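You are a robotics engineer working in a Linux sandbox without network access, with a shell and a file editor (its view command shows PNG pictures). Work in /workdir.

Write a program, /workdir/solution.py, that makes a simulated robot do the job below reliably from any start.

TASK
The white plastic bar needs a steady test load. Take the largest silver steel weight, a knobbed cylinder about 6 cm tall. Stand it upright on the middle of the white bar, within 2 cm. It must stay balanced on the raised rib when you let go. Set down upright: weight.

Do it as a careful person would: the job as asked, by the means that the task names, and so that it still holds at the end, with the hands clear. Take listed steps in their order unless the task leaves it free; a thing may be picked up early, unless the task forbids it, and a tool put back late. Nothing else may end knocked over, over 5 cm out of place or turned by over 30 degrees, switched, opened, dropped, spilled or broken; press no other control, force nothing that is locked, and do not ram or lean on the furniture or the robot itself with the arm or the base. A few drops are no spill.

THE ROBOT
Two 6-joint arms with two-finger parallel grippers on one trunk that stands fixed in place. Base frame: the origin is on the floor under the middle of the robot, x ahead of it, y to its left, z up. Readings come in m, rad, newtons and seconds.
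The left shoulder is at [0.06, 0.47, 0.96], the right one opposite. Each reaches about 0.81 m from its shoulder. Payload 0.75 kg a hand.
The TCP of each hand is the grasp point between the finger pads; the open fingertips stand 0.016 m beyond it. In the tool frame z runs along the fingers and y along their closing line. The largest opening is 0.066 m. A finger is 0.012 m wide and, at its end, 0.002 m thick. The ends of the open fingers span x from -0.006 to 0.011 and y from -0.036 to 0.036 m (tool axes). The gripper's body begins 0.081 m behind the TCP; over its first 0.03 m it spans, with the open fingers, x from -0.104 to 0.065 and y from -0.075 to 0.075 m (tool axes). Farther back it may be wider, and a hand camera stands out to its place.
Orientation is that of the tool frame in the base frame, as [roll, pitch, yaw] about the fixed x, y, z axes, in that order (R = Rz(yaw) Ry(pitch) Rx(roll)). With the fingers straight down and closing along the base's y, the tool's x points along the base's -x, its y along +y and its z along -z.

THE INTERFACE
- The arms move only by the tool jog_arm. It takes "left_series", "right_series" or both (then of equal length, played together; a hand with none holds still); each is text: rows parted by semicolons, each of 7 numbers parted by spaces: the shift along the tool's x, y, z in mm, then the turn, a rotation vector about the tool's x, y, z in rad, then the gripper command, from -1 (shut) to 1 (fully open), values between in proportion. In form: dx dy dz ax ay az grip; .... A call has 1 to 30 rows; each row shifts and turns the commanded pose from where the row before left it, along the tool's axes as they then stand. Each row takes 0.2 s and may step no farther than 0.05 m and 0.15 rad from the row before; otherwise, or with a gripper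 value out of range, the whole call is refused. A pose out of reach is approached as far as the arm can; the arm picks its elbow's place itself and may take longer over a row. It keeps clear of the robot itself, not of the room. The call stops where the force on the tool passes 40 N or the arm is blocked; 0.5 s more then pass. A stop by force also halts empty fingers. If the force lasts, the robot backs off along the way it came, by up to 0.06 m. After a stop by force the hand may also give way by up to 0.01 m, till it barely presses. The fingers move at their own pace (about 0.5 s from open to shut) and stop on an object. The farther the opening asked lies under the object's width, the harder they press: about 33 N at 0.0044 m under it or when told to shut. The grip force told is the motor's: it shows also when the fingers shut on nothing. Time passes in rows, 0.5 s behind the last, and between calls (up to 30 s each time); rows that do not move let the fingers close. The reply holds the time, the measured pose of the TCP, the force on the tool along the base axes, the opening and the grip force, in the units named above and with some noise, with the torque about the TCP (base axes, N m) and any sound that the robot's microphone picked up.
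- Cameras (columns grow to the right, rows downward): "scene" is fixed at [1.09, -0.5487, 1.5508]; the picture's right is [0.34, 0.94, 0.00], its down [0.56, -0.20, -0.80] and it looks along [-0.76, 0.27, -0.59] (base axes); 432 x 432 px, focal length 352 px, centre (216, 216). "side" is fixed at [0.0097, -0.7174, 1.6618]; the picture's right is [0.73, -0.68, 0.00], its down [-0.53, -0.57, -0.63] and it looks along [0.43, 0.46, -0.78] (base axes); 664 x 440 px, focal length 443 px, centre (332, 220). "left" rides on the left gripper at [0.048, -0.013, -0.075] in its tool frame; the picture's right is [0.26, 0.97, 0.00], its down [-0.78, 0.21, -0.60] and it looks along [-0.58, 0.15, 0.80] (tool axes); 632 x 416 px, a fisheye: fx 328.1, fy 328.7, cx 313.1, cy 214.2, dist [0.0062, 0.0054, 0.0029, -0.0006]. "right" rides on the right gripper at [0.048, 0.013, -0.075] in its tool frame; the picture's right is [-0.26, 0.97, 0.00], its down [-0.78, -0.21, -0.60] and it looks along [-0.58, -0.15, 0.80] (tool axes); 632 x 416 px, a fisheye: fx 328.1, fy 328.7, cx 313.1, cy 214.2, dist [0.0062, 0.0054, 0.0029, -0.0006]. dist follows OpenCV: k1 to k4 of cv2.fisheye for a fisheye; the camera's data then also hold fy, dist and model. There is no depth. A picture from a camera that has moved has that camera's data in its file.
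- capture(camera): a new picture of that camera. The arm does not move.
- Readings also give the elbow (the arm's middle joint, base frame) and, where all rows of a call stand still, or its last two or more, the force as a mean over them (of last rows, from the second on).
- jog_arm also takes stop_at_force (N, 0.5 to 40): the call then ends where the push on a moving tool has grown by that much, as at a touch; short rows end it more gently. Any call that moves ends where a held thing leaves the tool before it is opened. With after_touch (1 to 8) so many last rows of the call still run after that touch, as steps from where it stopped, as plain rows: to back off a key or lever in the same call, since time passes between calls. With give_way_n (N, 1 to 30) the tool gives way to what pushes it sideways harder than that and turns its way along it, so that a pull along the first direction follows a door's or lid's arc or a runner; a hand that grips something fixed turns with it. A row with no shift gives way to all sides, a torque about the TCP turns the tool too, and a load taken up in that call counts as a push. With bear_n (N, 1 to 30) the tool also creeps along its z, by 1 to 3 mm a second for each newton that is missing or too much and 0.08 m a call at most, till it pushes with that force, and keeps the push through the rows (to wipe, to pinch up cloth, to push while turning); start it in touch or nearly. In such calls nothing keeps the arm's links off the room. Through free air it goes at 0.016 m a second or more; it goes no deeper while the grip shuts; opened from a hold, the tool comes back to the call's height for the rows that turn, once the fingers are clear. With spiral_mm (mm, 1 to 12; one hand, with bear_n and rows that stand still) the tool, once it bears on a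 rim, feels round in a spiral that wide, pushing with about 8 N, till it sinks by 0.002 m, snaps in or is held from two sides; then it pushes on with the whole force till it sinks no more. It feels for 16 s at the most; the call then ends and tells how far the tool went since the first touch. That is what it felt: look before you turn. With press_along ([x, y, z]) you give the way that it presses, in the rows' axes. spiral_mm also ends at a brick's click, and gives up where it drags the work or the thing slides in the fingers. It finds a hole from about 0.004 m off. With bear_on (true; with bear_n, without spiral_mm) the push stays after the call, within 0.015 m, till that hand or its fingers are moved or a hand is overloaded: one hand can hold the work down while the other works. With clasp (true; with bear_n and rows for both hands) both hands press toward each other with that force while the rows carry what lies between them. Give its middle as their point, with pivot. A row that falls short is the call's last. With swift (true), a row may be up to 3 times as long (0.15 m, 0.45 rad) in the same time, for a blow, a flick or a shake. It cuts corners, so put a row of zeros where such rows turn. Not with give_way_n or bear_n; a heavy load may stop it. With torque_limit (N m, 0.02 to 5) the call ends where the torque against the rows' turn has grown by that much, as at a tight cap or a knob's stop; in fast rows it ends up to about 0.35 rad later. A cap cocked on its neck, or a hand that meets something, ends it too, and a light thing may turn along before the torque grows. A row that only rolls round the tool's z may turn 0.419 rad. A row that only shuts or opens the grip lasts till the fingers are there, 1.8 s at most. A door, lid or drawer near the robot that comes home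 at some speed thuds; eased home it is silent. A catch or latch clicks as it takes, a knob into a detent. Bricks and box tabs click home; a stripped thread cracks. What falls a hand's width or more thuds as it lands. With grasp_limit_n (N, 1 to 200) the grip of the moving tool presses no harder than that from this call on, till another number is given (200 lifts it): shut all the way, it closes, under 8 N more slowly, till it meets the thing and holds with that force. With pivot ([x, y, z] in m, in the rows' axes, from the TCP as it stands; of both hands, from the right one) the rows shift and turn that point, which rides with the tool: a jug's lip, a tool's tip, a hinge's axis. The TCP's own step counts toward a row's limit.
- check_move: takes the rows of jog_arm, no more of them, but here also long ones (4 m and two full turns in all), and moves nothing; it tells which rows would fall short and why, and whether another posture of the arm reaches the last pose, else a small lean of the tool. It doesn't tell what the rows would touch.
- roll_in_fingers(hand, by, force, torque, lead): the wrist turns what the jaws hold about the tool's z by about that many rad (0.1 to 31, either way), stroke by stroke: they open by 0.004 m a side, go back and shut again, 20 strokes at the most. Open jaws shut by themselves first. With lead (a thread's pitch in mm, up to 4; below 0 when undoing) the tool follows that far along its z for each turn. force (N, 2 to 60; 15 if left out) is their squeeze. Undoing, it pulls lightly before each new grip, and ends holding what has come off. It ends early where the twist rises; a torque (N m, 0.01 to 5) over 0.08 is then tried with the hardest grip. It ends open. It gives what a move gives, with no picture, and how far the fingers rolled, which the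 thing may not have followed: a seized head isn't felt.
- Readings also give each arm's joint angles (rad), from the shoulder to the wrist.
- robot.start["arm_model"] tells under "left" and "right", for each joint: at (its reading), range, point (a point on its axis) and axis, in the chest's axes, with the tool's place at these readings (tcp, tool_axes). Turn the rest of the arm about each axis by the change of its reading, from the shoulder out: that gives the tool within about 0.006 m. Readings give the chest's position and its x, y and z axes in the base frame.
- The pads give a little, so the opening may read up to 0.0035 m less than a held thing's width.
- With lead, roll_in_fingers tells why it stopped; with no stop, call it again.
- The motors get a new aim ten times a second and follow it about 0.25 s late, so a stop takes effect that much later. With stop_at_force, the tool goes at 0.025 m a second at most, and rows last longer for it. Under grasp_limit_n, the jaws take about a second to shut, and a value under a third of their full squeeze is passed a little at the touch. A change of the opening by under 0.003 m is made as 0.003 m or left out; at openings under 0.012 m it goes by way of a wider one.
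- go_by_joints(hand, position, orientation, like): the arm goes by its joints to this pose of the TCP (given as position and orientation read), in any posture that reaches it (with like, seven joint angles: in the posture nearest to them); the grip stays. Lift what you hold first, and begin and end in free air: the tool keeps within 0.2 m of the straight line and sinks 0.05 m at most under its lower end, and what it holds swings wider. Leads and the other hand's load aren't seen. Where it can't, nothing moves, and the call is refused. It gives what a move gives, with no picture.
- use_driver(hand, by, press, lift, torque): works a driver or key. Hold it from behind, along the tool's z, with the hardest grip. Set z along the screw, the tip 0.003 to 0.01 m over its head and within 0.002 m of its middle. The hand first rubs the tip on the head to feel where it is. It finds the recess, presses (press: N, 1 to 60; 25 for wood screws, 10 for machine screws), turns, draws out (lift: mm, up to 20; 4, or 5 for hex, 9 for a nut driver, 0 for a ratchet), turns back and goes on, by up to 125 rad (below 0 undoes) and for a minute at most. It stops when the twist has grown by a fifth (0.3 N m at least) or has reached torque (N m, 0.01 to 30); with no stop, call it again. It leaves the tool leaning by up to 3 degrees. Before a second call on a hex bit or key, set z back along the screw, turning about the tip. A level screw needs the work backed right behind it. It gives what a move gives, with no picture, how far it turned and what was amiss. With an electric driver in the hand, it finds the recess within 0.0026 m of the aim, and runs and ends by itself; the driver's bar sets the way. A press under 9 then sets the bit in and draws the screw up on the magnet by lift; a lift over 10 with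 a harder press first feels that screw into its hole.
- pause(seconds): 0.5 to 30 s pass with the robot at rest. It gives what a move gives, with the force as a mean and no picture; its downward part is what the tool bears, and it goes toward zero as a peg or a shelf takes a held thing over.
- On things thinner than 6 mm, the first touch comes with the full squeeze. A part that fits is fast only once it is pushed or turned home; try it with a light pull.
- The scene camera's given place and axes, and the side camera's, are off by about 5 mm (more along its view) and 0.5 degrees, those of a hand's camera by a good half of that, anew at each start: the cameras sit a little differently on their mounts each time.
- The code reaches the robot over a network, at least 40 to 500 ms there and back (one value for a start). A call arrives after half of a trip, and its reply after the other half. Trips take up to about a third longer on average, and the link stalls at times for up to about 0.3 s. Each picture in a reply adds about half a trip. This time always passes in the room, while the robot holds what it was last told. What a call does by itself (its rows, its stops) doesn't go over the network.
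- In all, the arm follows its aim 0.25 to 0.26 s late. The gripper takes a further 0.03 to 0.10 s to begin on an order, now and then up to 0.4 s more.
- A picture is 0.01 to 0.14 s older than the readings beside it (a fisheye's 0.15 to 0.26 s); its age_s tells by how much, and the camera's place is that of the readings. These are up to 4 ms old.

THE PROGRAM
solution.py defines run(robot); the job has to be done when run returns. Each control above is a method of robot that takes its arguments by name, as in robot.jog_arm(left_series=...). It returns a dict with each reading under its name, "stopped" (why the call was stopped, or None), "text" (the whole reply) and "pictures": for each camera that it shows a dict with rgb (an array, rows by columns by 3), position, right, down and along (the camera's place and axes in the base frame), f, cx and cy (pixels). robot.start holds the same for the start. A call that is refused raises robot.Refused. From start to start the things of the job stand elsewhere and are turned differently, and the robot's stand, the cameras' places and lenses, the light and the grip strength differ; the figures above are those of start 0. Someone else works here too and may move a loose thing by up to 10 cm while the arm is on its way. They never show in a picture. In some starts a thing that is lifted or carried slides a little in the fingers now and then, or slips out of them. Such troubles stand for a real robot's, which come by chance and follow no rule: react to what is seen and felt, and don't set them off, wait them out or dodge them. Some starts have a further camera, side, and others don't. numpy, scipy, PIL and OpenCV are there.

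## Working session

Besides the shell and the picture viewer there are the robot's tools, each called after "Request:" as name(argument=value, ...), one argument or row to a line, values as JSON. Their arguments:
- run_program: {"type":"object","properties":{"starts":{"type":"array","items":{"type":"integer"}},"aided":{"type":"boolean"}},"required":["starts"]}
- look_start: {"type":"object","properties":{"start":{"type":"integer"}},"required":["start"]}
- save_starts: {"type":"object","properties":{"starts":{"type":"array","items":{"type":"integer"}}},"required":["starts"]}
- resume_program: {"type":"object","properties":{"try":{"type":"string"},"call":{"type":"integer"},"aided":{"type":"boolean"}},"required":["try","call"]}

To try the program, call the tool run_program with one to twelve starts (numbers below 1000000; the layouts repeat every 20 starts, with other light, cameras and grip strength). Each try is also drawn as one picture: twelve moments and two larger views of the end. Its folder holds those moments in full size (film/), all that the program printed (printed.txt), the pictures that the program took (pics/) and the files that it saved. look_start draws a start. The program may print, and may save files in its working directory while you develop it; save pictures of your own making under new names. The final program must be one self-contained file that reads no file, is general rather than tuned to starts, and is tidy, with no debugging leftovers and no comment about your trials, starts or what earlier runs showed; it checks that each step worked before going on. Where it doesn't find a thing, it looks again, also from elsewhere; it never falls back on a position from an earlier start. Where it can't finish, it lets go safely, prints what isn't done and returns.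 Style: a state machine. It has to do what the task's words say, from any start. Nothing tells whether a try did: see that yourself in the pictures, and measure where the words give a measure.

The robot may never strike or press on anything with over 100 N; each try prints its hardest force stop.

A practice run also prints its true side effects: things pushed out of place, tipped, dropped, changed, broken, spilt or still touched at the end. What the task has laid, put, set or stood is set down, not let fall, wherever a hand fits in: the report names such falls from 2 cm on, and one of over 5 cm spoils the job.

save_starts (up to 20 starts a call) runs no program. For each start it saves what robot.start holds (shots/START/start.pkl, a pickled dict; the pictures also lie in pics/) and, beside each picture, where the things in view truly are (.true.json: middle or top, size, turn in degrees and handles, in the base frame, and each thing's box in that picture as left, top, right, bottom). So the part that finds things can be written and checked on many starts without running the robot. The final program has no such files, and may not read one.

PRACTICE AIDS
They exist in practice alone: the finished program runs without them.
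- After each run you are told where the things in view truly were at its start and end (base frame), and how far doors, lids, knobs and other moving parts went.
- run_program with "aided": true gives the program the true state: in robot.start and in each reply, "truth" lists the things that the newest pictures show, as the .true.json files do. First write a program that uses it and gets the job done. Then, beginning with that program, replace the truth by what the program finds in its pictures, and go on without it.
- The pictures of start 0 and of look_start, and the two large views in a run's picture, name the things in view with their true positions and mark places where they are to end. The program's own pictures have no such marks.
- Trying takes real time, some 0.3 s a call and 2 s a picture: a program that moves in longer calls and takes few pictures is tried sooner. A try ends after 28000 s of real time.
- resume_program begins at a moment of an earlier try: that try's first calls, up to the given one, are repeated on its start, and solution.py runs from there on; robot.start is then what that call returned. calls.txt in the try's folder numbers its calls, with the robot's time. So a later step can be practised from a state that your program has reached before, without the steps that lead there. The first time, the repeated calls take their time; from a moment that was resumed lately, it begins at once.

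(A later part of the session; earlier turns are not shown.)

Request:
run_program(
  starts=[1,7],
  aided=true,
)

```text
start 1: the program ran to its end; ended at 148 s after 96 calls; force stops 0; side effects: none; picture: runs/015_start1/film.png
truly, at the start (base frame, m): 500 g test weight middle [0.43, -0.12, 0.831], turned -90.0 degrees; white bar middle [0.45, 0.08, 0.818], turned -90.0 degrees; plus jog button middle [0.542, 0.273, 0.856], slid to -0.0 (shut 0.0, open 0.004); stop knob middle [0.593, 0.249, 0.879], slid to 0.0 (shut 0.0, open 0.008); minus jog button middle [0.542, 0.313, 0.856], slid to -0.0 (shut 0.0, open 0.004); meter switch middle [0.563, -0.267, 0.857], turned to 60.0 degrees (shut 0.0, open 60.0); sweep button middle [0.542, 0.357, 0.856], slid to -0.0 (shut 0.0, open 0.004); log button middle [0.537, -0.335, 0.852], slid to -0.0 (shut 0.0, open 0.004); tare button middle [0.575, -0.313, 0.852], slid to -0.0 (shut 0.0, open 0.004); angle dial middle [0.631, 0.307, 0.861], turned to 120.0 degrees (shut -120.0, open 120.0); home button middle [0.542, 0.397, 0.856], slid to -0.0 (shut 0.0, open 0.004); turntable middle [0.704, 0.0, 0.909], turned to 90.0 degrees (shut 0.0, open 90.0); clear button middle [0.575, -0.357, 0.852], slid to -0.0 (shut 0.0, open 0.004); speed dial middle [0.589, 0.373, 0.861], turned to 40.0 degrees (shut -40.0, open 40.0); rubber tip middle [0.695, -0.175, 0.937], turned -90.0 degrees; force plate middle [0.722, 0.0, 0.937], slid to -0.0 (shut 0.0, open 0.0)
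truly, at the end (base frame, m): 500 g test weight middle [0.452, 0.082, 0.868], turned -80.0 degrees; white bar middle [0.45, 0.08, 0.818], turned -90.0 degrees; go button middle [0.542, 0.437, 0.856], slid to -0.0 (shut 0.0, open 0.004); home button middle [0.542, 0.397, 0.856], slid to -0.0 (shut 0.0, open 0.004); sweep button middle [0.542, 0.357, 0.856], slid to -0.0 (shut 0.0, open 0.004); unit dial middle [0.563, -0.403, 0.857], turned to -40.0 degrees (shut -40.0, open 40.0); log button middle [0.537, -0.335, 0.852], slid to -0.0 (shut 0.0, open 0.004); 20 g test weight middle [0.54, -0.513, 0.819], turned -90.0 degrees; minus jog button middle [0.542, 0.313, 0.856], slid to -0.0 (shut 0.0, open 0.004); 50 g test weight middle [0.54, -0.541, 0.822], turned -90.0 degrees; speed dial middle [0.589, 0.373, 0.861], turned to 40.0 degrees (shut -40.0, open 40.0); 100 g test weight middle [0.54, -0.575, 0.826], turned -90.0 degrees; clear button middle [0.575, -0.357, 0.852], slid to -0.0 (shut 0.0, open 0.004); weight block middle [0.54, -0.569, 0.808], turned -90.0 degrees; plus jog button middle [0.542, 0.273, 0.856], slid to -0.0 (shut 0.0, open 0.004); 200 g test weight middle [0.54, -0.615, 0.831], turned -90.0 degrees
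truly, parts that move: plus jog button slides from 0 (shut) to 4 (open) mm: -0 at the start, -0 to -0 on the way, -0 at the end; stop knob slides from 0 (shut) to 8 (open) mm: 0 at the start, 0 to 0 on the way, 0 at the end; minus jog button slides from 0 (shut) to 4 (open) mm: -0 at the start, -0 to -0 on the way, -0 at the end; meter switch turns from 0 (shut) to 60 (open) degrees: 60 at the start, 60 to 60 on the way, 60 at the end; sweep button slides from 0 (shut) to 4 (open) mm: -0 at the start, -0 to -0 on the way, -0 at the end; log button slides from 0 (shut) to 4 (open) mm: -0 at the start, -0 to -0 on the way, -0 at the end; tare button slides from 0 (shut) to 4 (open) mm: -0 at the start, -0 to -0 on the way, -0 at the end; angle dial turns from -120 (shut) to 120 (open) degrees: 120 at the start, 120 to 120 on the way, 120 at the end
knock toward 340
The weight stands on the middle of the rib.
survey plan(r50/12) approach grasp recover survey plan(l50/-12) approach grasp carry align lower release check

start 7: the program ran to its end; ended at 997 s after 586 calls; force stops 4, the hardest at 43 N; side effects: none; picture: runs/015_start7/film.png
truly, at the start (base frame, m): 500 g test weight middle [0.48, -0.07, 0.831], turned -90.0 degrees; white bar middle [0.5, 0.13, 0.818], turned -90.0 degrees; meter switch middle [0.613, -0.217, 0.857], turned to 60.0 degrees (shut 0.0, open 60.0); log button middle [0.587, -0.285, 0.852], slid to -0.0 (shut 0.0, open 0.004); tare button middle [0.625, -0.263, 0.852], slid to -0.0 (shut 0.0, open 0.004); plus jog button middle [0.592, 0.323, 0.856], slid to -0.0 (shut 0.0, open 0.004); clear button middle [0.625, -0.307, 0.852], slid to -0.0 (shut 0.0, open 0.004); minus jog button middle [0.592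, 0.363, 0.856], slid to -0.0 (shut 0.0, open 0.004); stop knob middle [0.643, 0.299, 0.879], slid to 0.0 (shut 0.0, open 0.008); unit dial middle [0.613, -0.353, 0.857], turned to -40.0 degrees (shut -40.0, open 40.0); rubber tip middle [0.745, -0.125, 0.937], turned -90.0 degrees
truly, at the end (base frame, m): 500 g test weight middle [0.499, 0.128, 0.868], turned -170.0 degrees; white bar middle [0.5, 0.13, 0.818], turned -90.0 degrees; sweep button middle [0.592, 0.407, 0.856], slid to -0.0 (shut 0.0, open 0.004); minus jog button middle [0.592, 0.363, 0.856], slid to -0.0 (shut 0.0, open 0.004); plus jog button middle [0.592, 0.323, 0.856], slid to -0.0 (shut 0.0, open 0.004); drive switch middle [0.639, 0.483, 0.861], turned to 60.0 degrees (shut 0.0, open 60.0); speed dial middle [0.639, 0.423, 0.861], turned to 40.0 degrees (shut -40.0, open 40.0); 50 g test weight middle [0.59, -0.491, 0.822], turned -90.0 degrees; 100 g test weight middle [0.59, -0.525, 0.826], turned -90.0 degrees; 20 g test weight middle [0.59, -0.463, 0.819], turned -90.0 degrees; unit dial middle [0.613, -0.353, 0.857], turned to -40.0 degrees (shut -40.0, open 40.0); 200 g test weight middle [0.59, -0.565, 0.831], turned -90.0 degrees; weight block middle [0.59, -0.519, 0.808], turned -90.0 degrees; log button middle [0.587, -0.285, 0.852], slid to -0.0 (shut 0.0, open 0.004); stop knob middle [0.643, 0.299, 0.879], slid to 0.0 (shut 0.0, open 0.008); clear button middle [0.625, -0.307, 0.852], slid to -0.0 (shut 0.0, open 0.004)
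truly, parts that move: meter switch turns from 0 (shut) to 60 (open) degrees: 60 at the start, 60 to 60 on the way, 60 at the end; log button slides from 0 (shut) to 4 (open) mm: -0 at the start, -0 to -0 on the way, -0 at the end; tare button slides from 0 (shut) to 4 (open) mm: -0 at the start, -0 to -0 on the way, -0 at the end; plus jog button slides from 0 (shut) to 4 (open) mm: -0 at the start, -0 to -0 on the way, -0 at the end; clear button slides from 0 (shut) to 4 (open) mm: -0 at the start, -0 to -0 on the way, -0 at the end; minus jog button slides from 0 (shut) to 4 (open) mm: -0 at the start, -0 to -0 on the way, -0 at the end; stop knob slides from 0 (shut) to 8 (open) mm: 0 at the start, 0 to 0 on the way, 0 at the end; unit dial turns from -40 (shut) to 40 (open) degrees: -40 at the start, -40 to -40 on the way, -40 at the end
Hindered while trying to carry the weight: stopped in row 6 (right hand): the held thing left the tool; the commanded pose is now the measured one
Hindered while trying to turn the fallen weight: stopped in row 7 (right hand): the held thing left the tool; the commanded pose is now the measured one
Hindered while trying to bring the fingers round the weight: the hand rests on something
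Hindered while trying to grip the weight: stopped in row 1 (right hand): the force on the tool passed its limit at 40 N (the readings are from after the stop); the commanded pose is now the measured one
Hindered while trying to bring the fingers round the weight: stopped in row 2 (right hand): the force on the tool passed its limit at 41 N (the readings are from after the stop); the commanded pose is now the measured one
Hindered while trying to grip the weight: stopped in row 1 (right hand): the force on the tool passed its limit at 43 N (the readings are from after the stop); the commanded pose is now the measured one
Hindered while trying to grip the weight: stopped in row 1 (right hand): the force on the tool passed its limit at 42 N (the readings are from after the stop); the commanded pose is now the measured one
Hindered while trying to bring the fingers round the weight: the hand rests on something
The weight stands on the middle of the rib.
survey plan(r50/-12 relay) approach grasp recover survey plan(r lean-50) approach grasp turn_up recover survey plan(r lean-50) approach grasp turn_up set_aside plan(r lean50) approach recover survey plan(r lean-20) approach grasp turn_up set_aside plan(r lean40) approach recover survey plan(r lean50) approach grasp recover put_back set_aside plan(r lean50) approach recover survey plan(r lean50) approach grasp recover put_back set_aside plan(r lean50) approach grasp recover put_back set_aside plan(r lean-20) approach grasp turn_up set_aside plan(r lean40) approach recover survey plan(r lean40) approach grasp turn_up set_aside plan(r50/-12 relay) approach grasp carry set_aside plan(l50/12) approach grasp carry align lower release check
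```

```bash
cd /workdir && python3 lg.py 015_start7 10 150 | cut -c1-210
```

```text
10   seek Weight [(0.34,[0.512,0.179,0.77]),(0.33,[0.481,0.173,0.813])
11   seek Weight [(0.59,[0.484,-0.086,0.799]),(0.33,[0.744,-0.022,0.787])
12 STATE survey -> State.PLAN
13  | p4c5scene T[-20,-200,-37]0°
14  | p5c6side T[-20,-200,-37]0°
15  | p6c7 T[-20,-200,-37]0°
16  | p7c8 T[-20,-200,-37]0°
17 l [0.363,0.47,1.076] miss[2,0,-4] lead[-2,-0,4] rot[-1,1,0] F[14,-0,5]
18 STATE plan -> State.APPROACH right pitch 50 swerve -12 stop [0.441 0.028 0.802]
19 grip 0.066 -> 0.066 0.1
20 r [0.389,-0.128,0.994] miss[0,2,-6] lead[0,-2,6] rot[-0,1,-0] F[8,13,0]
21 r [0.39,-0.128,0.919] miss[1,2,15] lead[-1,-3,-9] rot[1,-1,-0] F[2,3,4] | p8c13 T[-20,-200,-37]0° W.65~4
22 r [0.447,-0.1,0.884] miss[-3,-4,-6] lead[2,1,-3] rot[-1,0,-0] F[-11,-9,5] | p9c15 T[-20,-200,-37]0° W.68~2
23 r [0.449,-0.096,0.888] miss[1,-1,-1] lead[1,2,-2] rot[-0,0,-0] F[-7,-7,4] | p10c17 T[-20,-200,-37]0° W.68~0
24 r [0.462,-0.081,0.866] miss[-3,3,2] lead[4,-0,-3] rot[0,0,0] F[-9,-8,7] | p11c19 T[-20,-200,-37]0° W.70~1
25 r [0.475,-0.077,0.847] miss[1,0,0] lead[3,-0,-3] rot[0,0,0] F[-10,-8,8] | p12c21 T[-20,-200,-37]0° W.61~1
26 r [0.484,-0.071,0.835] miss[1,-0,0] lead[2,-0,-4] rot[-0,0,0] F[-10,-7,7] | p13c23 T[-20,-200,-37]0° W.62~0
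27 STATE approach -> State.GRASP
28 grip 0.0 -> 0.0375 29.0 | p14c25 T[-19,-201,-37]0° W.61~2 h[1,-1,-1]
29 STATE grasp -> State.CARRY
30 r [0.48,-0.075,0.84] miss[-5,-5,-34] lead[6,4,30] rot[-3,2,-0] F[3,5,-12]
31 r [0.48,-0.076,0.873] miss[-0,-0,-2] lead[7,4,32] rot[-3,3,0] F[2,2,-13]
32 !! stopped in row 6 (right hand): the held thing left the tool; the commanded pose is now the measured one
33 r [0.444,-0.044,0.892] miss[8,3,19] lead[0,0,0] rot[-1,1,-0] F[2,3,0]
34 r [0.44,-0.046,0.898] miss[-4,-3,-17] lead[4,3,17] rot[-2,2,0] F[-1,-2,-7]
35 r [0.441,-0.047,0.914] miss[0,-0,-1] lead[4,3,18] rot[-2,2,0] F[0,-3,-9]
36 grip 0.066 -> 0.066 0.1
37 r [0.442,-0.046,0.939] miss[0,1,-2] lead[3,2,18] rot[-2,2,0] F[-2,-2,-10]
38 r [0.399,-0.075,0.979] miss[4,4,10] lead[-2,-2,8] rot[-1,1,0] F[10,13,-2]
39 r [0.277,-0.267,1.082] miss[-2,-2,2] lead[-0,0,6] rot[-0,1,0] F[-0,0,-8]
40 STATE recover -> State.SURVEY
41  | p15c35scene T[-7,-163,-49]90°
42  | p16c36side T[-7,-163,-49]90°
43  | p17c37 T[-7,-163,-49]90°
44  | p18c38 T[-7,-163,-49]90°
45   seek Bar [(0.8,[0.499,0.129,0.805]),(0.22,[0.512,0.13,0.801])
46   seek Bar [(0.85,[0.502,0.132,0.803]),(0.36,[0.696,-0.531,0.799])
47   s
48   seek Bar [(0.8,[0.524,0.105,0.798]),(0.49,[0.641,-0.559,0.818])
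49   seek Weight [(0.32,[0.509,-0.055,0.801]),(0.28,[0.495,0.071,0.8])
50   seek Weight [(0.4,[0.693,-0.189,0.8]),(0.4,[0.675,-0.509,0.799])
51   seek Weight [(0.32,[0.562,0.594,0.78]),(0.31,[0.763,0.644,0.82])
52   seek Weight [(0.41,[0.83,0.025,0.778]),(0.34,[0.78,0.265,0.784])
53   seek FallenWeight [(0.41,[0.463,-0.048,0.818]),(0.36,[0.476,0.096,0.819])
54   seek FallenWeight [(0.37,[0.681,-0.227,0.819]),(0.37,[0.51,-0.026,0.818])
55   seek FallenWeight [(0.42,[0.498,0.155,0.799]),(0.39,[0.499,0.178,0.815])
56   seek FallenWeight [(0.68,[0.48,-0.057,0.813]),(0.39,[0.499,-0.073,0.802])
57 STATE survey -> State.PLAN
58  | p19c39scene T[-7,-163,-49]90°
59  | p20c40side T[-7,-163,-49]90°
60  | p21c41 T[-7,-163,-49]90°
61  | p22c42 T[-7,-163,-49]90°
62 STATE plan -> State.APPROACH right lean -50 roll 0.2 flip 1 yaw -30 spot [ 0.447 -0.283  0.802]
63 grip 0.066 -> 0.066 0.0
64 r [0.403,-0.087,1.002] miss[-1,-2,2] lead[1,3,-2] rot[0,0,0] F[-6,-14,-1]
65 r [0.407,-0.08,0.894] miss[3,4,6] lead[-2,-2,-8] rot[1,-0,-0] F[2,4,5] | p23c46 T[-7,-163,-49]90° W.68~16
66 r [0.451,-0.053,0.87] miss[-5,-4,-5] lead[3,2,-3] rot[-0,1,3] F[-10,-11,4] | p24c48 T[-7,-163,-49]90° W.65~2
67 r [0.457,-0.049,0.876] miss[2,-0,-1] lead[1,2,-3] rot[0,-0,-0] F[-8,-14,3] | p25c50 T[-7,-163,-49]90° W.63~1
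68 r [0.471,-0.04,0.853] miss[-1,2,1] lead[2,0,-3] rot[-0,-0,1] F[-7,-9,6] | p26c52 T[-7,-163,-49]90° W.61~1
69 r [0.483,-0.039,0.832] miss[-0,-1,-1] lead[3,1,-2] rot[-0,1,1] F[-10,-11,6] | p27c54 T[-7,-163,-49]90° W.65~1
70 r [0.495,-0.033,0.822] miss[-0,2,1] lead[3,-1,-3] rot[-0,1,1] F[-11,-15,6] | p28c56 T[-7,-163,-49]90° W.62~0
71 STATE approach -> State.GRASP
72 grip 0.0 -> 0.0375 28.7 | p29c58 T[-7,-162,-49]90° W.60~2 h[1,-2,5]
73 STATE grasp -> State.TURN_UP
74 !! stopped in row 7 (right hand): the held thing left the tool; the commanded pose is now the measured one
75 r [0.493,-0.037,0.863] miss[-2,-4,-25] lead[0,0,0] rot[-2,2,0] F[-1,-1,-0]
76 STATE turn_up -> None
77 r [0.49,-0.04,0.868] miss[-4,-3,-18] lead[4,3,18] rot[-2,2,0] F[-1,1,-9]
78 r [0.49,-0.039,0.886] miss[0,0,-1] lead[3,3,19] rot[-2,2,0] F[-0,-2,-9]
79 grip 0.066 -> 0.0657 0.0
80 r [0.491,-0.039,0.91] miss[0,-0,-2] lead[2,3,19] rot[-2,2,0] F[-1,-4,-8]
81 r [0.44,-0.055,0.95] miss[4,3,10] lead[-2,-1,10] rot[-1,1,0] F[12,15,-3]
82 r [0.437,-0.058,0.978] miss[-3,-3,-6] lead[1,2,15] rot[-2,1,0] F[-1,-3,-9]
83 r [0.266,-0.25,1.09] miss[0,1,10] lead[1,1,5] rot[-1,0,-0] F[-1,0,-9]
84 STATE recover -> State.SURVEY
85  | p30c67scene T[-17,-139,-49]90°
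86  | p31c68side T[-17,-139,-49]90°
87  | p32c69 T[-17,-139,-49]90°
88  | p33c70 T[-17,-139,-49]90°
89   seek Bar [(0.8,[0.499,0.129,0.805]),(0.22,[0.512,0.13,0.8])
90   seek Bar [(0.85,[0.502,0.132,0.803]),(0.36,[0.698,-0.532,0.799])
91   seek Bar [(0.82,[0.516,0.136,0.8]),(0.33,[0.531,0.139,0.8])
92   seek Bar [(0.79,[0.523,0.104,0.798]),(0.54,[0.636,-0.564,0.821])
93   seek Weight [(0.27,[0.493,-0.025,0.8]),(0.27,[0.494,0.061,0.801])
94   seek Weight [(0.4,[0.712,-0.503,0.8]),(0.4,[0.675,-0.509,0.799])
95   seek Weight [(0.3,[0.859,0.577,0.802]),(0.27,[0.762,0.646,0.821])
96   seek Weight [(0.35,[0.526,-0.469,0.803]),(0.33,[0.543,-0.481,0.783])
97   seek FallenWeight [(0.38,[0.454,-0.025,0.818]),(0.36,[0.516,0.096,0.818])
98   seek FallenWeight [(0.39,[0.5,-0.002,0.819]),(0.36,[0.579,-0.23,0.822])
99   seek FallenWeight [(0.43,[0.5,0.176,0.812]),(0.42,[0.499,0.122,0.818])
100   seek FallenWeight [(0.64,[0.473,-0.032,0.811]),(0.4,[0.495,0.076,0.83])
101 STATE survey -> State.PLAN
102  | p34c71scene T[-17,-139,-49]90°
103  | p35c72side T[-17,-139,-49]90°
104  | p36c73 T[-17,-139,-49]90°
105  | p37c74 T[-17,-139,-49]90°
106 STATE plan -> State.APPROACH right lean -50 roll 0.2 flip 1 yaw -60 spot [ 0.447 -0.283  0.802]
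107 grip 0.066 -> 0.0657 0.0
108 r [0.397,-0.066,1.005] miss[-1,-3,5] lead[1,4,-5] rot[-0,-0,-0] F[-7,-14,-2]
109 r [0.402,-0.057,0.892] miss[4,6,6] lead[-2,-1,-11] rot[1,-1,-0] F[3,3,6] | p38c78 T[-17,-139,-49]90° W.63~16
110 r [0.442,-0.029,0.87] miss[-4,-3,-5] lead[2,2,-6] rot[-0,0,2] F[-10,-13,4] | p39c80 T[-17,-139,-49]90° W.65~2
111 r [0.447,-0.026,0.875] miss[2,-1,-1] lead[0,3,-5] rot[-0,-0,0] F[-7,-15,4] | p40c82 T[-17,-139,-49]90° W.65~0
112 r [0.462,-0.017,0.85] miss[-1,1,-0] lead[2,2,-5] rot[-0,0,-0] F[-10,-12,5] | p41c84 T[-17,-139,-49]90° W.63~1
113 r [0.474,-0.013,0.833] miss[-0,1,0] lead[2,1,-5] rot[0,0,-0] F[-10,-13,6] | p42c86 T[-17,-139,-49]90° W.64~1
114 r [0.484,-0.011,0.822] miss[0,-0,0] lead[2,1,-6] rot[0,-1,-0] F[-10,-13,6] | p43c88 T[-17,-139,-49]90° W.63~0
115 STATE approach -> State.GRASP
116 grip 0.0 -> 0.0375 29.1 | p44c90 T[-17,-139,-49]90° W.66~1 h[1,-2,6]
117 STATE grasp -> State.TURN_UP
118 r [0.48,-0.015,0.849] miss[-4,-5,-39] lead[5,6,33] rot[-2,1,0] F[2,2,-15]
119 r [0.481,-0.014,0.886] miss[0,1,-1] lead[5,4,34] rot[-2,1,-0] F[1,1,-14] | p45c93 T[-20,-143,16]91° W.73~1 h[1,-1,6]
120 r [0.45,-0.276,0.905] miss[3,7,21] lead[2,-3,14] rot[-1,1,0] F[12,11,-11] | p46c96 T[-49,-408,31]89° W.70~1 h[1,-2,6]
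121 STATE turn_up -> State.SET_ASIDE
122 r [0.451,-0.276,0.902] miss[0,0,9] lead[1,-3,4] rot[-1,1,-0] F[7,8,-4]
123 r [0.451,-0.275,0.898] miss[0,0,8] lead[1,-3,-3] rot[0,0,-0] F[1,4,0]
124 r [0.451,-0.275,0.886] miss[-0,0,0] lead[1,-3,-4] rot[0,0,-0] F[3,4,1]
125 r [0.451,-0.275,0.874] miss[1,0,0] lead[1,-4,-4] rot[0,0,-0] F[3,4,1]
126 r [0.452,-0.275,0.861] miss[0,-0,-1] lead[1,-4,-3] rot[0,0,-0] F[2,3,1]
127 r [0.451,-0.276,0.849] miss[-0,-0,0] lead[1,-3,-3] rot[0,0,-0] F[3,4,0]
128 r [0.451,-0.276,0.837] miss[-0,-0,0] lead[1,-3,-3] rot[0,0,-0] F[2,2,1]
129 r [0.451,-0.276,0.83] miss[-0,0,0] lead[1,-3,-3] rot[0,0,-0] F[-0,1,0]
130 r [0.451,-0.276,0.826] miss[-0,-0,-1] lead[1,-2,-2] rot[0,0,-0] F[-0,0,0]
131 r [0.451,-0.276,0.824] miss[0,-0,3] lead[1,-2,-5] rot[-0,-0,-0] F[-3,-2,4]
132 r [0.452,-0.276,0.824] miss[1,0,4] lead[0,-2,-9] rot[-0,-0,-0] F[-5,-4,8]
133 r [0.453,-0.276,0.824] miss[1,0,4] lead[-1,-2,-13] rot[-0,-1,-0] F[-9,-5,14]
134 grip 0.066 -> 0.0654 0.1
135 r [0.452,-0.276,0.828] miss[-5,-2,-21] lead[0,-2,8] rot[-1,0,0] F[11,11,-8]
136 r [0.452,-0.277,0.848] miss[-0,-0,-0] lead[0,-2,8] rot[-1,0,0] F[10,11,-8]
137 r [0.422,-0.226,0.879] miss[-0,-5,1] lead[1,3,7] rot[-2,0,-0] F[-4,-7,-7] | p47c113 T[-48,-407,-49]90° W.65~2
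138 STATE set_aside -> State.PLAN
139  | p48c114scene T[-48,-407,-49]90°
140  | p49c115side T[-48,-407,-49]90°
141  | p50c116 T[-48,-407,-49]90°
142  | p51c117 T[-48,-407,-49]90°
143 r [0.421,-0.223,0.98] miss[-0,3,-4] lead[2,0,11] rot[-0,1,-0] F[-1,-3,-8]
144 r [0.321,-0.319,1.087] miss[1,0,7] lead[0,-0,4] rot[-0,0,-0] F[0,1,-8]
145 STATE plan -> State.APPROACH right lean 50 roll 0.0 flip -1 yaw 0 spot [ 0.436 -0.527  0.802]
146 grip 0.066 -> 0.066 0.1
147 r [0.483,-0.377,1.006] miss[-3,1,6] lead[3,-2,-2] rot[0,0,-0] F[-20,3,-4]
148 r [0.492,-0.377,0.897] miss[6,1,5] lead[-3,-2,-7] rot[1,-1,0] F[5,-1,5] | p52c123 T[-48,-407,-49]90° W.63~2
149 r [0.464,-0.315,0.866] miss[-2,-1,-11] lead[-1,-2,4] rot[0,2,1] F[16,-0,-5] | p53c125 T[-11,-467,-49]90° W.21~14
```

View /workdir/runs/015_start7/film.png

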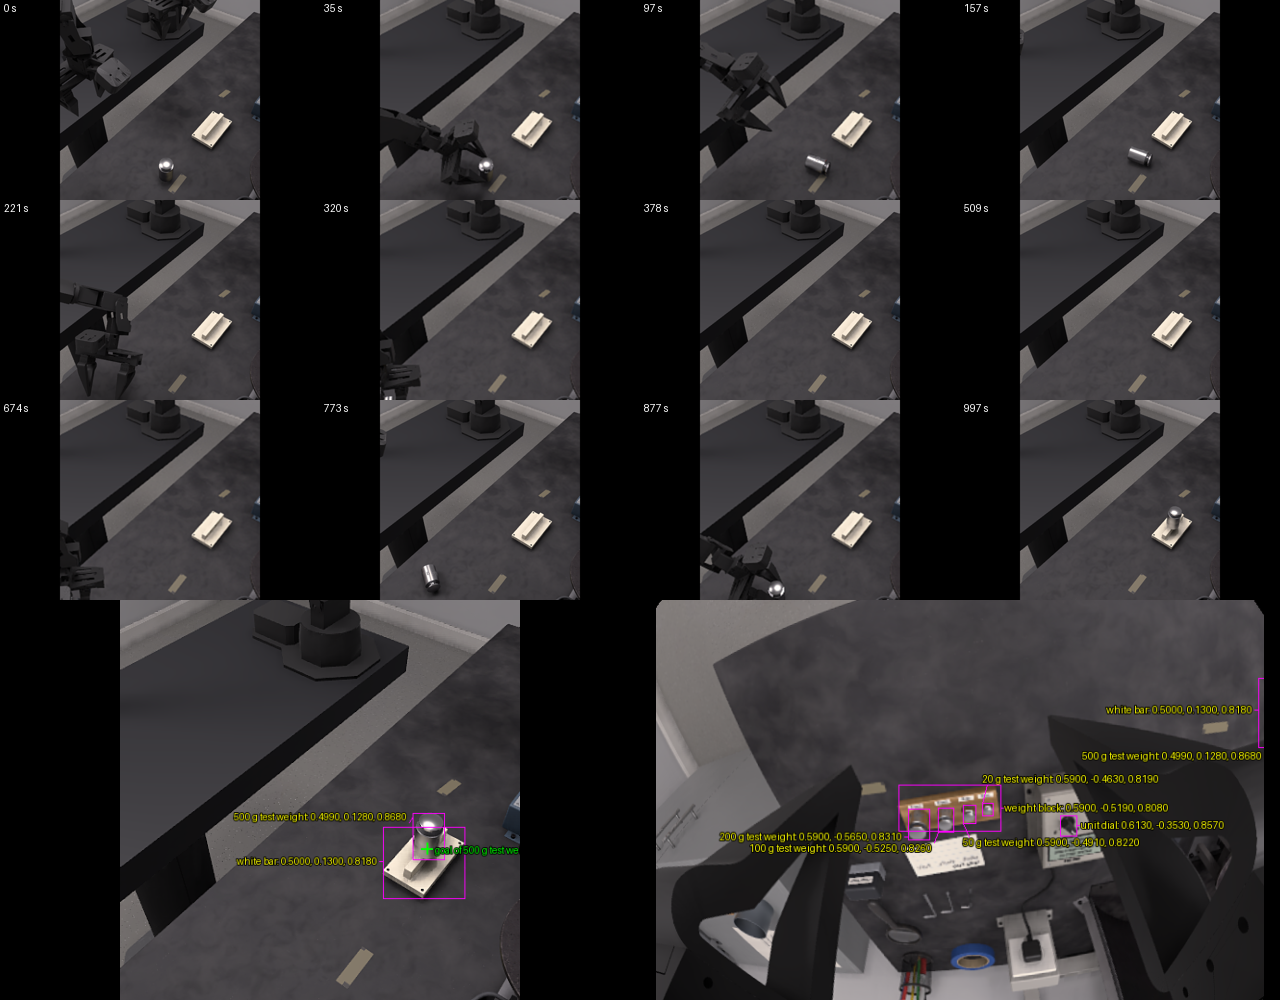

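```bash
cd /workdir && python3 lg.py 015_start7 150 520 | grep -v -e '^[0-9]* *| p' -e 'seek Bar' -e 'seek Weight' -e '^[0-9]* *s$' | cut -c1-170 | awk '!/miss\[-?0,-?0,-?[01]\] lead.*F\[[^|]*$/' | head -190
```

```text
150 STATE approach -> State.RECOVER
151 r [0.46,-0.315,0.885] miss[-3,1,-5] lead[2,-2,9] rot[0,2,1] F[1,0,-8]
152 r [0.485,-0.371,0.926] miss[1,1,11] lead[1,-3,-2] rot[0,1,1] F[-17,3,-2]
153 r [0.486,-0.373,0.969] miss[1,-2,-15] lead[0,-1,13] rot[0,3,1] F[-4,0,-8]
155 r [0.32,-0.32,1.088] miss[1,-2,8] lead[-0,0,4] rot[-0,1,-0] F[-1,-1,-9]
156 STATE recover -> State.SURVEY
169   seek FallenWeight [(0.28,[0.532,-0.055,0.819]),(0.25,[0.268,-0.252,0.819])
170   seek FallenWeight [(0.6,[0.47,-0.317,0.819]),(0.45,[0.511,-0.359,0.818])
172   seek FallenWeight [(0.6,[0.468,-0.33,0.819]),(0.38,[0.489,-0.331,0.794])
173 STATE survey -> State.PLAN
178 STATE plan -> State.APPROACH right lean -20 roll 0.0 flip 1 yaw 0 spot [ 0.402 -0.305  0.803]
179 grip 0.066 -> 0.066 0.1
180 r [0.454,-0.31,1.002] miss[-4,-0,2] lead[3,-0,-3] rot[0,0,0] F[-13,-8,-5]
181 r [0.462,-0.306,0.899] miss[5,4,7] lead[-2,-4,-10] rot[1,-1,0] F[4,3,6] | p62c142 T[-11,-467,-49]90° W.64~7
182 r [0.469,-0.324,0.872] miss[-4,-1,-6] lead[2,-3,-4] rot[-0,1,-6] F[-14,-7,0] | p63c144 T[-11,-467,-49]90° W.67~1
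183 r [0.475,-0.323,0.873] miss[1,-1,-5] lead[2,-2,1] rot[-0,1,-1] F[-1,0,-1] | p64c146 T[-11,-467,-49]90° W.67~0
184 r [0.484,-0.327,0.863] miss[4,2,10] lead[-2,-4,-10] rot[1,-2,0] F[3,3,6] | p65c148 T[-11,-467,-49]90° W.64~1
185 r [0.481,-0.329,0.852] miss[-0,-1,-0] lead[-2,-4,-9] rot[0,-2,0] F[5,2,5] | p66c150 T[-11,-467,-49]90° W.64~1
186 r [0.485,-0.331,0.834] miss[0,2,-1] lead[-2,-6,-8] rot[0,-2,0] F[4,3,5] | p67c152 T[-11,-467,-49]90° W.71~1
187 r [0.488,-0.338,0.824] miss[1,-0,0] lead[-3,-5,-9] rot[-0,-2,-0] F[2,2,6] | p68c154 T[-11,-467,-49]90° W.65~0
188 STATE approach -> State.GRASP
189 grip 0.0 -> 0.0372 28.7 | p69c156 T[-12,-468,-49]90° W.66~1 h[-2,-2,5]
190 STATE grasp -> State.TURN_UP
191 r [0.479,-0.343,0.863] miss[-9,-5,-26] lead[6,-0,18] rot[-2,1,0] F[-4,-1,-16]
192 r [0.48,-0.343,0.89] miss[1,0,0] lead[5,-0,18] rot[-2,1,0] F[-1,-0,-15] | p70c159 T[-20,-474,17]91° W.69~0 h[-3,-2,5]
193 r [0.407,-0.304,0.895] miss[5,0,9] lead[1,-1,9] rot[-1,-0,-0] F[14,11,-8] | p71c161 T[-93,-435,22]91° W.62~0 h[-2,-2,5]
194 STATE turn_up -> State.SET_ASIDE
195 r [0.407,-0.303,0.891] miss[0,1,8] lead[0,-2,0] rot[-0,-1,-0] F[8,5,-2]
196 r [0.408,-0.303,0.885] miss[1,1,6] lead[-1,-3,-5] rot[0,-2,-0] F[2,1,3]
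199 r [0.409,-0.303,0.848] miss[1,0,-1] lead[-2,-2,-5] rot[-0,-2,0] F[3,1,1]
203 r [0.41,-0.302,0.823] miss[1,0,2] lead[-2,-3,-7] rot[-0,-2,0] F[1,2,6]
204 r [0.411,-0.302,0.823] miss[1,1,3] lead[-4,-3,-10] rot[-0,-2,0] F[-0,1,13]
205 r [0.412,-0.302,0.823] miss[1,0,4] lead[-5,-4,-14] rot[-0,-3,0] F[-0,1,16]
206 grip 0.066 -> 0.066 0.0
207 r [0.405,-0.306,0.827] miss[-7,-4,-16] lead[2,0,6] rot[-1,-1,1] F[2,1,-8]
208 r [0.403,-0.307,0.842] miss[-2,-1,-2] lead[4,2,7] rot[-1,-1,0] F[-3,-3,-9]
209 r [0.384,-0.287,0.872] miss[1,-1,0] lead[3,3,7] rot[-2,-1,0] F[-1,-2,-10] | p72c177 T[-88,-431,-49]90° W.56~3
210 STATE set_aside -> State.PLAN
215 r [0.386,-0.285,0.984] miss[1,2,0] lead[2,1,7] rot[-0,0,0] F[-2,-0,-9]
216 r [0.322,-0.319,1.082] miss[1,1,2] lead[0,-0,5] rot[-0,1,-0] F[-1,1,-10]
217 STATE plan -> State.APPROACH right lean 40 roll 0.2 flip 1 yaw -30 spot [ 0.49  -0.47   0.803]
218 grip 0.066 -> 0.066 0.1
219 r [0.456,-0.381,1.007] miss[-2,1,7] lead[2,-1,-3] rot[0,0,1] F[-19,2,-5]
220 r [0.463,-0.38,0.897] miss[4,1,5] lead[-3,-2,-8] rot[1,-0,0] F[4,-2,5] | p77c187 T[-88,-431,-49]90° W.57~3
221 r [0.427,-0.335,0.863] miss[-2,-2,-14] lead[-1,-0,5] rot[-0,2,1] F[18,-0,-5] | p78c189 T[-88,-431,-49]90° W.60~0
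222 r [0.428,-0.332,0.877] miss[-1,1,-0] lead[0,-1,6] rot[0,0,0] F[18,1,-4] | p79c191 T[-88,-431,-49]90° W.57~1
223 r [0.42,-0.32,0.862] miss[2,-0,9] lead[-2,-1,-3] rot[-0,-1,0] F[9,-0,2] | p80c193 T[-88,-431,-49]90° W.59~0
224 r [0.421,-0.318,0.858] miss[2,1,5] lead[-4,-2,-8] rot[-0,-2,0] F[5,-1,5] | p81c195 T[-88,-431,-49]90° W.60~0
225 STATE approach -> None
226 r [0.414,-0.319,0.867] miss[-7,-0,-15] lead[3,-1,7] rot[0,1,-0] F[1,1,-9]
227 r [0.413,-0.319,0.88] miss[-1,0,-1] lead[4,-1,8] rot[0,1,-0] F[-4,0,-8]
228 r [0.444,-0.362,0.922] miss[2,1,11] lead[2,-3,-3] rot[0,-1,-0] F[-16,2,-2]
229 r [0.444,-0.364,0.971] miss[0,-2,-13] lead[2,-1,10] rot[0,1,-0] F[-3,1,-10]
230 r [0.446,-0.364,0.984] miss[1,-0,0] lead[0,-1,10] rot[0,1,-0] F[-3,1,-8]
231 r [0.322,-0.32,1.089] miss[2,0,9] lead[-2,-1,0] rot[0,0,-0] F[12,6,8]
232 STATE recover -> State.SURVEY
245   seek FallenWeight [(0.29,[0.532,-0.056,0.819]),(0.24,[0.268,-0.251,0.819])
246   seek FallenWeight [(0.58,[0.392,-0.28,0.819]),(0.44,[0.425,-0.316,0.818])
248   seek FallenWeight [(0.52,[0.391,-0.291,0.818]),(0.35,[0.395,-0.309,0.789])
249 STATE survey -> State.PLAN
254 STATE plan -> State.APPROACH right lean 50 roll 0.2 flip -1 yaw 0 spot [ 0.386 -0.519  0.803]
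255 grip 0.066 -> 0.066 0.1
256 r [0.476,-0.392,1.002] miss[-2,0,2] lead[2,-1,-2] rot[1,-0,-0] F[-22,3,-4]
257 r [0.482,-0.392,0.898] miss[5,1,5] lead[-3,-2,-7] rot[1,-1,0] F[6,-2,5] | p90c214 T[-88,-431,-49]90° W.63~4
258 r [0.434,-0.337,0.863] miss[-4,-2,-15] lead[0,-0,7] rot[-0,2,1] F[19,-1,-6] | p91c216 T[-88,-431,-49]90° W.64~0
259 r [0.438,-0.334,0.877] miss[0,1,-1] lead[0,-1,8] rot[-0,0,0] F[15,-0,-6] | p92c218 T[-88,-431,-49]90° W.66~1
260 r [0.426,-0.32,0.858] miss[1,0,5] lead[-1,-1,3] rot[-0,-0,-0] F[15,-1,-3] | p93c220 T[-88,-431,-49]90° W.63~0
261 r [0.421,-0.309,0.845] miss[3,1,10] lead[-4,-1,-7] rot[-0,-2,-0] F[5,-0,5] | p94c222 T[-88,-431,-49]90° W.64~1
262 r [0.418,-0.308,0.835] miss[-0,0,0] lead[-4,-2,-7] rot[-0,-2,-0] F[4,0,5] | p95c224 T[-88,-431,-49]90° W.66~0
263 r [0.415,-0.303,0.827] miss[3,-3,4] lead[-7,1,-11] rot[-0,-2,-0] F[12,-5,12] | p96c226 T[-88,-431,-49]90° W.58~0
264 r [0.415,-0.303,0.826] miss[2,-3,3] lead[-9,4,-14] rot[-0,-2,-1] F[16,-9,17] | p97c228 T[-88,-431,-49]90° W.60~0
265 r [0.415,-0.303,0.826] miss[2,-3,4] lead[-12,7,-18] rot[-0,-3,-1] F[14,-13,24] | p98c230 T[-88,-431,-49]90° W.62~0
266 r [0.415,-0.303,0.827] miss[2,-3,3] lead[-14,10,-21] rot[-0,-3,-2] F[16,-17,28] | p99c232 T[-88,-431,-49]90° W.60~0
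267 STATE approach -> State.GRASP
268 !! stopped in row 1 (right hand): the force on the tool passed its limit at 40 N (the readings are from after the stop); the commanded pose is now the measured one
269 grip 0.0 -> 0.0403 0.2
270 STATE grasp -> None
271 STATE recover -> State.PUT_BACK
272 STATE put_back -> State.SET_ASIDE
273 r [0.411,-0.3,0.823] miss[-0,-1,4] lead[0,1,-4] rot[-1,-2,-0] F[-4,2,4]
274 r [0.411,-0.3,0.823] miss[0,0,4] lead[0,1,-8] rot[-1,-2,-0] F[-4,1,10]
275 grip 0.066 -> 0.0642 0.0
276 r [0.41,-0.303,0.831] miss[-6,-8,-20] lead[0,4,8] rot[-2,-1,-0] F[14,3,-7]
278 r [0.444,-0.352,0.89] miss[-1,1,10] lead[1,3,-1] rot[-1,-2,-0] F[-15,1,-0] | p100c240 T[-90,-427,-49]90° W.62~2
279 STATE set_aside -> State.PLAN
284 r [0.444,-0.353,0.971] miss[0,-1,-13] lead[1,3,12] rot[-1,0,-0] F[-3,1,-8]
286 r [0.317,-0.317,1.089] miss[-1,0,9] lead[2,3,2] rot[-1,0,0] F[-6,-5,-10]
287 STATE plan -> State.APPROACH right lean 50 roll 0.2 flip -1 yaw -60 spot [ 0.375 -0.177  0.803]
288 grip 0.066 -> 0.066 0.0
289 r [0.473,-0.385,1.004] miss[-0,-0,4] lead[2,3,-2] rot[-1,-0,-0] F[-22,1,-4]
290 r [0.477,-0.385,0.897] miss[4,-1,4] lead[-2,4,-7] rot[-0,-1,0] F[7,-1,4] | p105c253 T[-90,-427,-49]90° W.64~1
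291 r [0.432,-0.334,0.863] miss[-2,-3,-14] lead[0,6,7] rot[-0,2,-0] F[19,-0,-6] | p106c255 T[-90,-427,-49]90° W.63~0
292 r [0.431,-0.33,0.874] miss[-3,0,-3] lead[3,6,11] rot[-0,1,0] F[-3,-1,-8] | p107c257 T[-90,-427,-49]90° W.65~1
293 r [0.427,-0.316,0.861] miss[4,-0,9] lead[-1,6,2] rot[0,-1,0] F[13,0,-1] | p108c259 T[-90,-427,-49]90° W.65~0
294 r [0.424,-0.315,0.856] miss[2,0,3] lead[-2,6,-1] rot[0,-2,0] F[9,-0,1] | p109c261 T[-90,-427,-49]90° W.63~0
295 r [0.417,-0.305,0.839] miss[2,0,4] lead[-4,6,-6] rot[0,-3,0] F[6,-1,5] | p110c263 T[-90,-427,-49]90° W.64~1
296 r [0.412,-0.299,0.827] miss[3,-3,4] lead[-7,9,-10] rot[0,-3,-0] F[13,-5,12] | p111c265 T[-90,-427,-49]90° W.62~0
297 r [0.413,-0.299,0.827] miss[2,-4,4] lead[-9,12,-13] rot[0,-3,-1] F[15,-9,18] | p112c267 T[-90,-427,-49]90° W.62~0
298 r [0.413,-0.299,0.827] miss[3,-3,4] lead[-12,16,-17] rot[-0,-3,-1] F[15,-14,24] | p113c269 T[-90,-427,-49]90° W.61~0
299 !! stopped in row 2 (right hand): the force on the tool passed its limit at 41 N (the readings are from after the stop); the commanded pose is now the measured one
300 r [0.413,-0.3,0.827] miss[2,-4,4] lead[0,0,0] rot[-0,-3,-2] F[2,1,1]
301 STATE approach -> None
302 r [0.41,-0.299,0.841] miss[-2,0,-10] lead[2,-0,10] rot[0,-1,0] F[0,0,-8]
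304 r [0.444,-0.349,0.89] miss[1,1,9] lead[2,-1,1] rot[1,-2,0] F[-14,1,-1]
305 r [0.444,-0.35,0.973] miss[0,-1,-11] lead[2,-0,12] rot[0,-0,0] F[-2,0,-8]
307 r [0.318,-0.318,1.086] miss[-0,-1,6] lead[2,1,6] rot[-0,-0,0] F[-3,-3,-9]
308 STATE recover -> State.SURVEY
321   seek FallenWeight [(0.28,[0.532,-0.055,0.819]),(0.24,[0.268,-0.252,0.819])
322   seek FallenWeight [(0.57,[0.39,-0.276,0.819]),(0.43,[0.423,-0.31,0.819])
324   seek FallenWeight [(0.5,[0.389,-0.287,0.818]),(0.35,[0.392,-0.305,0.792])
325 STATE survey -> State.PLAN
330 STATE plan -> State.APPROACH right lean 50 roll 0.2 flip -1 yaw 0 spot [ 0.386 -0.519  0.803]
331 grip 0.066 -> 0.066 0.0
332 r [0.473,-0.388,1.002] miss[-1,1,2] lead[3,-0,-1] rot[0,-0,0] F[-22,3,-4]
333 r [0.48,-0.389,0.897] miss[5,1,4] lead[-2,-1,-5] rot[0,-1,0] F[5,-1,6] | p122c290 T[-90,-427,-49]90° W.60~5
334 r [0.432,-0.334,0.862] miss[-3,-3,-15] lead[1,2,10] rot[-1,2,0] F[19,-2,-6] | p123c292 T[-90,-427,-49]90° W.63~0
335 r [0.434,-0.331,0.877] miss[-0,1,-0] lead[1,1,10] rot[0,0,0] F[13,0,-6] | p124c294 T[-90,-427,-49]90° W.69~1
336 r [0.425,-0.316,0.859] miss[3,-0,6] lead[-2,2,4] rot[0,-1,0] F[13,-0,-3] | p125c296 T[-90,-427,-49]90° W.64~1
337 r [0.424,-0.315,0.856] miss[1,0,3] lead[-3,1,1] rot[-0,-2,0] F[10,-1,-0] | p126c298 T[-90,-427,-49]90° W.65~0
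338 r [0.417,-0.305,0.84] miss[2,1,5] lead[-4,1,-5] rot[0,-2,0] F[5,-1,4] | p127c300 T[-90,-427,-49]90° W.63~1
339 r [0.416,-0.305,0.834] miss[-0,0,-1] lead[-4,0,-4] rot[-0,-2,0] F[3,-1,4] | p128c302 T[-90,-427,-49]90° W.66~0
340 r [0.413,-0.299,0.827] miss[3,-3,4] lead[-7,4,-8] rot[0,-2,-0] F[13,-6,11] | p129c304 T[-90,-427,-49]90° W.61~0
341 r [0.413,-0.3,0.827] miss[3,-4,4] lead[-10,7,-11] rot[-0,-3,-1] F[17,-10,16] | p130c306 T[-90,-427,-49]90° W.62~0
342 r [0.413,-0.3,0.827] miss[3,-4,4] lead[-13,11,-15] rot[-0,-3,-2] F[17,-15,22] | p131c308 T[-90,-427,-49]90° W.61~0
343 r [0.413,-0.3,0.827] miss[3,-4,4] lead[-16,14,-19] rot[-0,-3,-2] F[17,-19,30] | p132c310 T[-90,-427,-49]90° W.60~0
344 STATE approach -> State.GRASP
345 !! stopped in row 1 (right hand): the force on the tool passed its limit at 43 N (the readings are from after the stop); the commanded pose is now the measured one
346 grip 0.0 -> 0.0546 0.0
347 STATE grasp -> None
348 STATE recover -> State.PUT_BACK
349 STATE put_back -> State.SET_ASIDE
350 r [0.411,-0.297,0.825] miss[-1,-2,3] lead[1,2,-3] rot[-1,-2,0] F[-6,1,4]
351 r [0.411,-0.297,0.825] miss[0,0,4] lead[0,2,-7] rot[-0,-2,1] F[-8,0,10]
352 grip 0.066 -> 0.0642 0.0
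353 r [0.411,-0.299,0.833] miss[-4,-5,-17] lead[0,4,8] rot[-1,-1,0] F[14,2,-7]
354 r [0.41,-0.299,0.85] miss[-1,-0,-1] lead[2,4,9] rot[-1,-1,1] F[10,2,-7]
355 r [0.443,-0.348,0.888] miss[-0,1,8] lead[2,2,1] rot[-1,-2,1] F[-15,2,-1] | p133c318 T[-90,-423,-49]90° W.65~1
356 STATE set_aside -> State.PLAN
361 r [0.444,-0.349,0.974] miss[0,-1,-10] lead[1,3,11] rot[-1,0,0] F[-4,0,-9]
362 r [0.444,-0.349,0.983] miss[1,0,-1] lead[1,3,12] rot[-1,0,0] F[-4,1,-9]
363 r [0.316,-0.317,1.089] miss[-1,-2,9] lead[2,5,2] rot[-1,0,0] F[-6,-5,-10]
364 STATE plan -> State.APPROACH right lean 50 roll 0.2 flip -1 yaw -60 spot [ 0.375 -0.177  0.803]
365 grip 0.066 -> 0.0654 0.0
366 r [0.474,-0.378,1.004] miss[-1,2,4] lead[2,2,-2] rot[-1,-0,0] F[-22,2,-4]
367 r [0.48,-0.38,0.896] miss[5,-0,4] lead[-3,3,-6] rot[-0,-1,0] F[4,-0,4] | p138c331 T[-90,-423,-49]90° W.60~1
368 r [0.432,-0.329,0.862] miss[-3,-3,-15] lead[0,5,8] rot[-0,2,-0] F[18,-1,-5] | p139c333 T[-90,-423,-49]90° W.65~0
369 r [0.434,-0.326,0.876] miss[-2,0,-1] lead[2,5,9] rot[-0,0,0] F[6,0,-7] | p140c335 T[-90,-423,-49]90° W.67~1
370 r [0.425,-0.313,0.86] miss[3,-1,8] lead[-1,6,2] rot[0,-1,0] F[12,0,-2] | p141c337 T[-90,-423,-49]90° W.63~1
371 r [0.424,-0.311,0.856] miss[1,0,3] lead[-2,6,-2] rot[0,-2,0] F[10,-0,0] | p142c339 T[-90,-423,-49]90° W.65~0
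372 r [0.418,-0.302,0.838] miss[2,-0,4] lead[-4,6,-6] rot[0,-2,0] F[5,-0,5] | p143c341 T[-90,-423,-49]90° W.65~1
373 r [0.412,-0.296,0.826] miss[3,-3,4] lead[-7,9,-9] rot[0,-2,-0] F[16,-5,12] | p144c343 T[-90,-423,-49]90° W.59~0
374 r [0.412,-0.296,0.826] miss[3,-4,4] lead[-10,13,-13] rot[0,-2,-1] F[15,-9,19] | p145c345 T[-90,-423,-49]90° W.63~0
375 r [0.413,-0.295,0.826] miss[2,-4,4] lead[-12,16,-16] rot[-0,-3,-1] F[16,-14,22] | p146c347 T[-90,-423,-49]90° W.63~0
376 r [0.413,-0.295,0.826] miss[3,-3,4] lead[-15,20,-20] rot[-0,-3,-2] F[18,-18,30] | p147c349 T[-90,-423,-49]90° W.62~0
377 STATE approach -> State.GRASP
378 !! stopped in row 1 (right hand): the force on the tool passed its limit at 42 N (the readings are from after the stop); the commanded pose is now the measured one
379 grip 0.0 -> 0.0583 0.0
380 STATE grasp -> None
381 STATE recover -> State.PUT_BACK
382 STATE put_back -> State.SET_ASIDE
383 r [0.411,-0.295,0.825] miss[-0,-2,4] lead[0,2,-4] rot[-0,-2,-0] F[-10,0,4]
384 r [0.411,-0.295,0.825] miss[0,0,4] lead[0,2,-8] rot[-0,-2,0] F[-13,-1,10]
385 grip 0.066 -> 0.0648 0.0
386 r [0.411,-0.296,0.833] miss[-4,-4,-18] lead[0,3,8] rot[-0,-1,-0] F[14,2,-9]
387 r [0.409,-0.296,0.85] miss[-1,-0,-1] lead[2,4,9] rot[-0,-1,0] F[6,2,-8]
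388 r [0.444,-0.344,0.89] miss[0,1,10] lead[1,2,-1] rot[-0,-2,0] F[-15,2,-1] | p148c357 T[-91,-421,-49]90° W.64~1
389 STATE set_aside -> State.PLAN
394 r [0.444,-0.345,0.972] miss[0,-1,-12] lead[1,3,11] rot[-0,0,-0] F[-3,1,-9]
395 r [0.445,-0.345,0.984] miss[1,0,-0] lead[0,3,11] rot[-0,0,-0] F[-3,-1,-9]
396 r [0.315,-0.313,1.088] miss[-1,1,8] lead[1,2,3] rot[-1,0,0] F[-4,-4,-10]
397 STATE plan -> State.APPROACH right lean -20 roll 0.0 flip 1 yaw 0 spot [ 0.375 -0.177  0.803]
398 grip 0.066 -> 0.066 0.1
399 r [0.372,-0.26,1.003] miss[-1,-2,3] lead[2,4,-1] rot[-1,-0,-0] F[-9,-9,-3]
400 r [0.378,-0.256,0.897] miss[5,2,5] lead[-3,2,-6] rot[-0,-1,0] F[2,3,6] | p153c369 T[-91,-421,-49]90° W.62~2
401 r [0.392,-0.279,0.877] miss[0,-0,-0] lead[-3,2,-6] rot[-0,0,-1] F[2,4,6] | p154c371 T[-91,-421,-49]90° W.61~2
402 r [0.4,-0.284,0.854] miss[0,-0,1] lead[-3,2,-7] rot[-0,-0,-0] F[3,3,7] | p155c373 T[-91,-421,-49]90° W.59~0
403 r [0.405,-0.288,0.835] miss[1,-0,-0] lead[-4,2,-7] rot[-0,-0,-0] F[3,3,6] | p156c375 T[-91,-421,-49]90° W.65~1
404 r [0.408,-0.291,0.824] miss[-0,0,0] lead[-4,2,-7] rot[-1,-1,-0] F[2,3,4] | p157c377 T[-91,-421,-49]90° W.63~1
405 STATE approach -> State.GRASP
406 grip 0.0 -> 0.0372 28.6 | p158c379 T[-92,-423,-49]90° W.68~2 h[-3,-2,5]
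407 STATE grasp -> State.TURN_UP
408 r [0.4,-0.298,0.869] miss[-8,-5,-20] lead[4,8,14] rot[-3,2,-1] F[-1,-1,-16]
409 r [0.4,-0.297,0.888] miss[1,1,-1] lead[4,7,15] rot[-3,2,-1] F[0,-2,-14] | p159c382 T[-99,-428,16]91° W.63~0 h[-4,-2,5]
410 r [0.378,-0.177,0.896] miss[4,-0,11] lead[-0,8,4] rot[-2,-0,-1] F[-9,-15,-6] | p160c384 T[-121,-308,25]90° W.71~0 h[-4,-2,5]
411 STATE turn_up -> State.SET_ASIDE
412 r [0.38,-0.173,0.889] miss[2,4,4] lead[-2,4,-1] rot[-1,-0,-1] F[2,3,2]
413 r [0.38,-0.173,0.876] miss[-1,0,-1] lead[-1,4,0] rot[-1,-0,-1] F[1,0,2]
420 r [0.381,-0.173,0.822] miss[1,0,3] lead[-3,4,-4] rot[-1,-1,-1] F[1,4,5]
421 r [0.382,-0.173,0.822] miss[1,1,4] lead[-4,3,-8] rot[-1,-1,-0] F[-0,2,11]
422 r [0.383,-0.172,0.822] miss[1,1,4] lead[-4,3,-12] rot[-1,-1,-0] F[-2,1,17]
```

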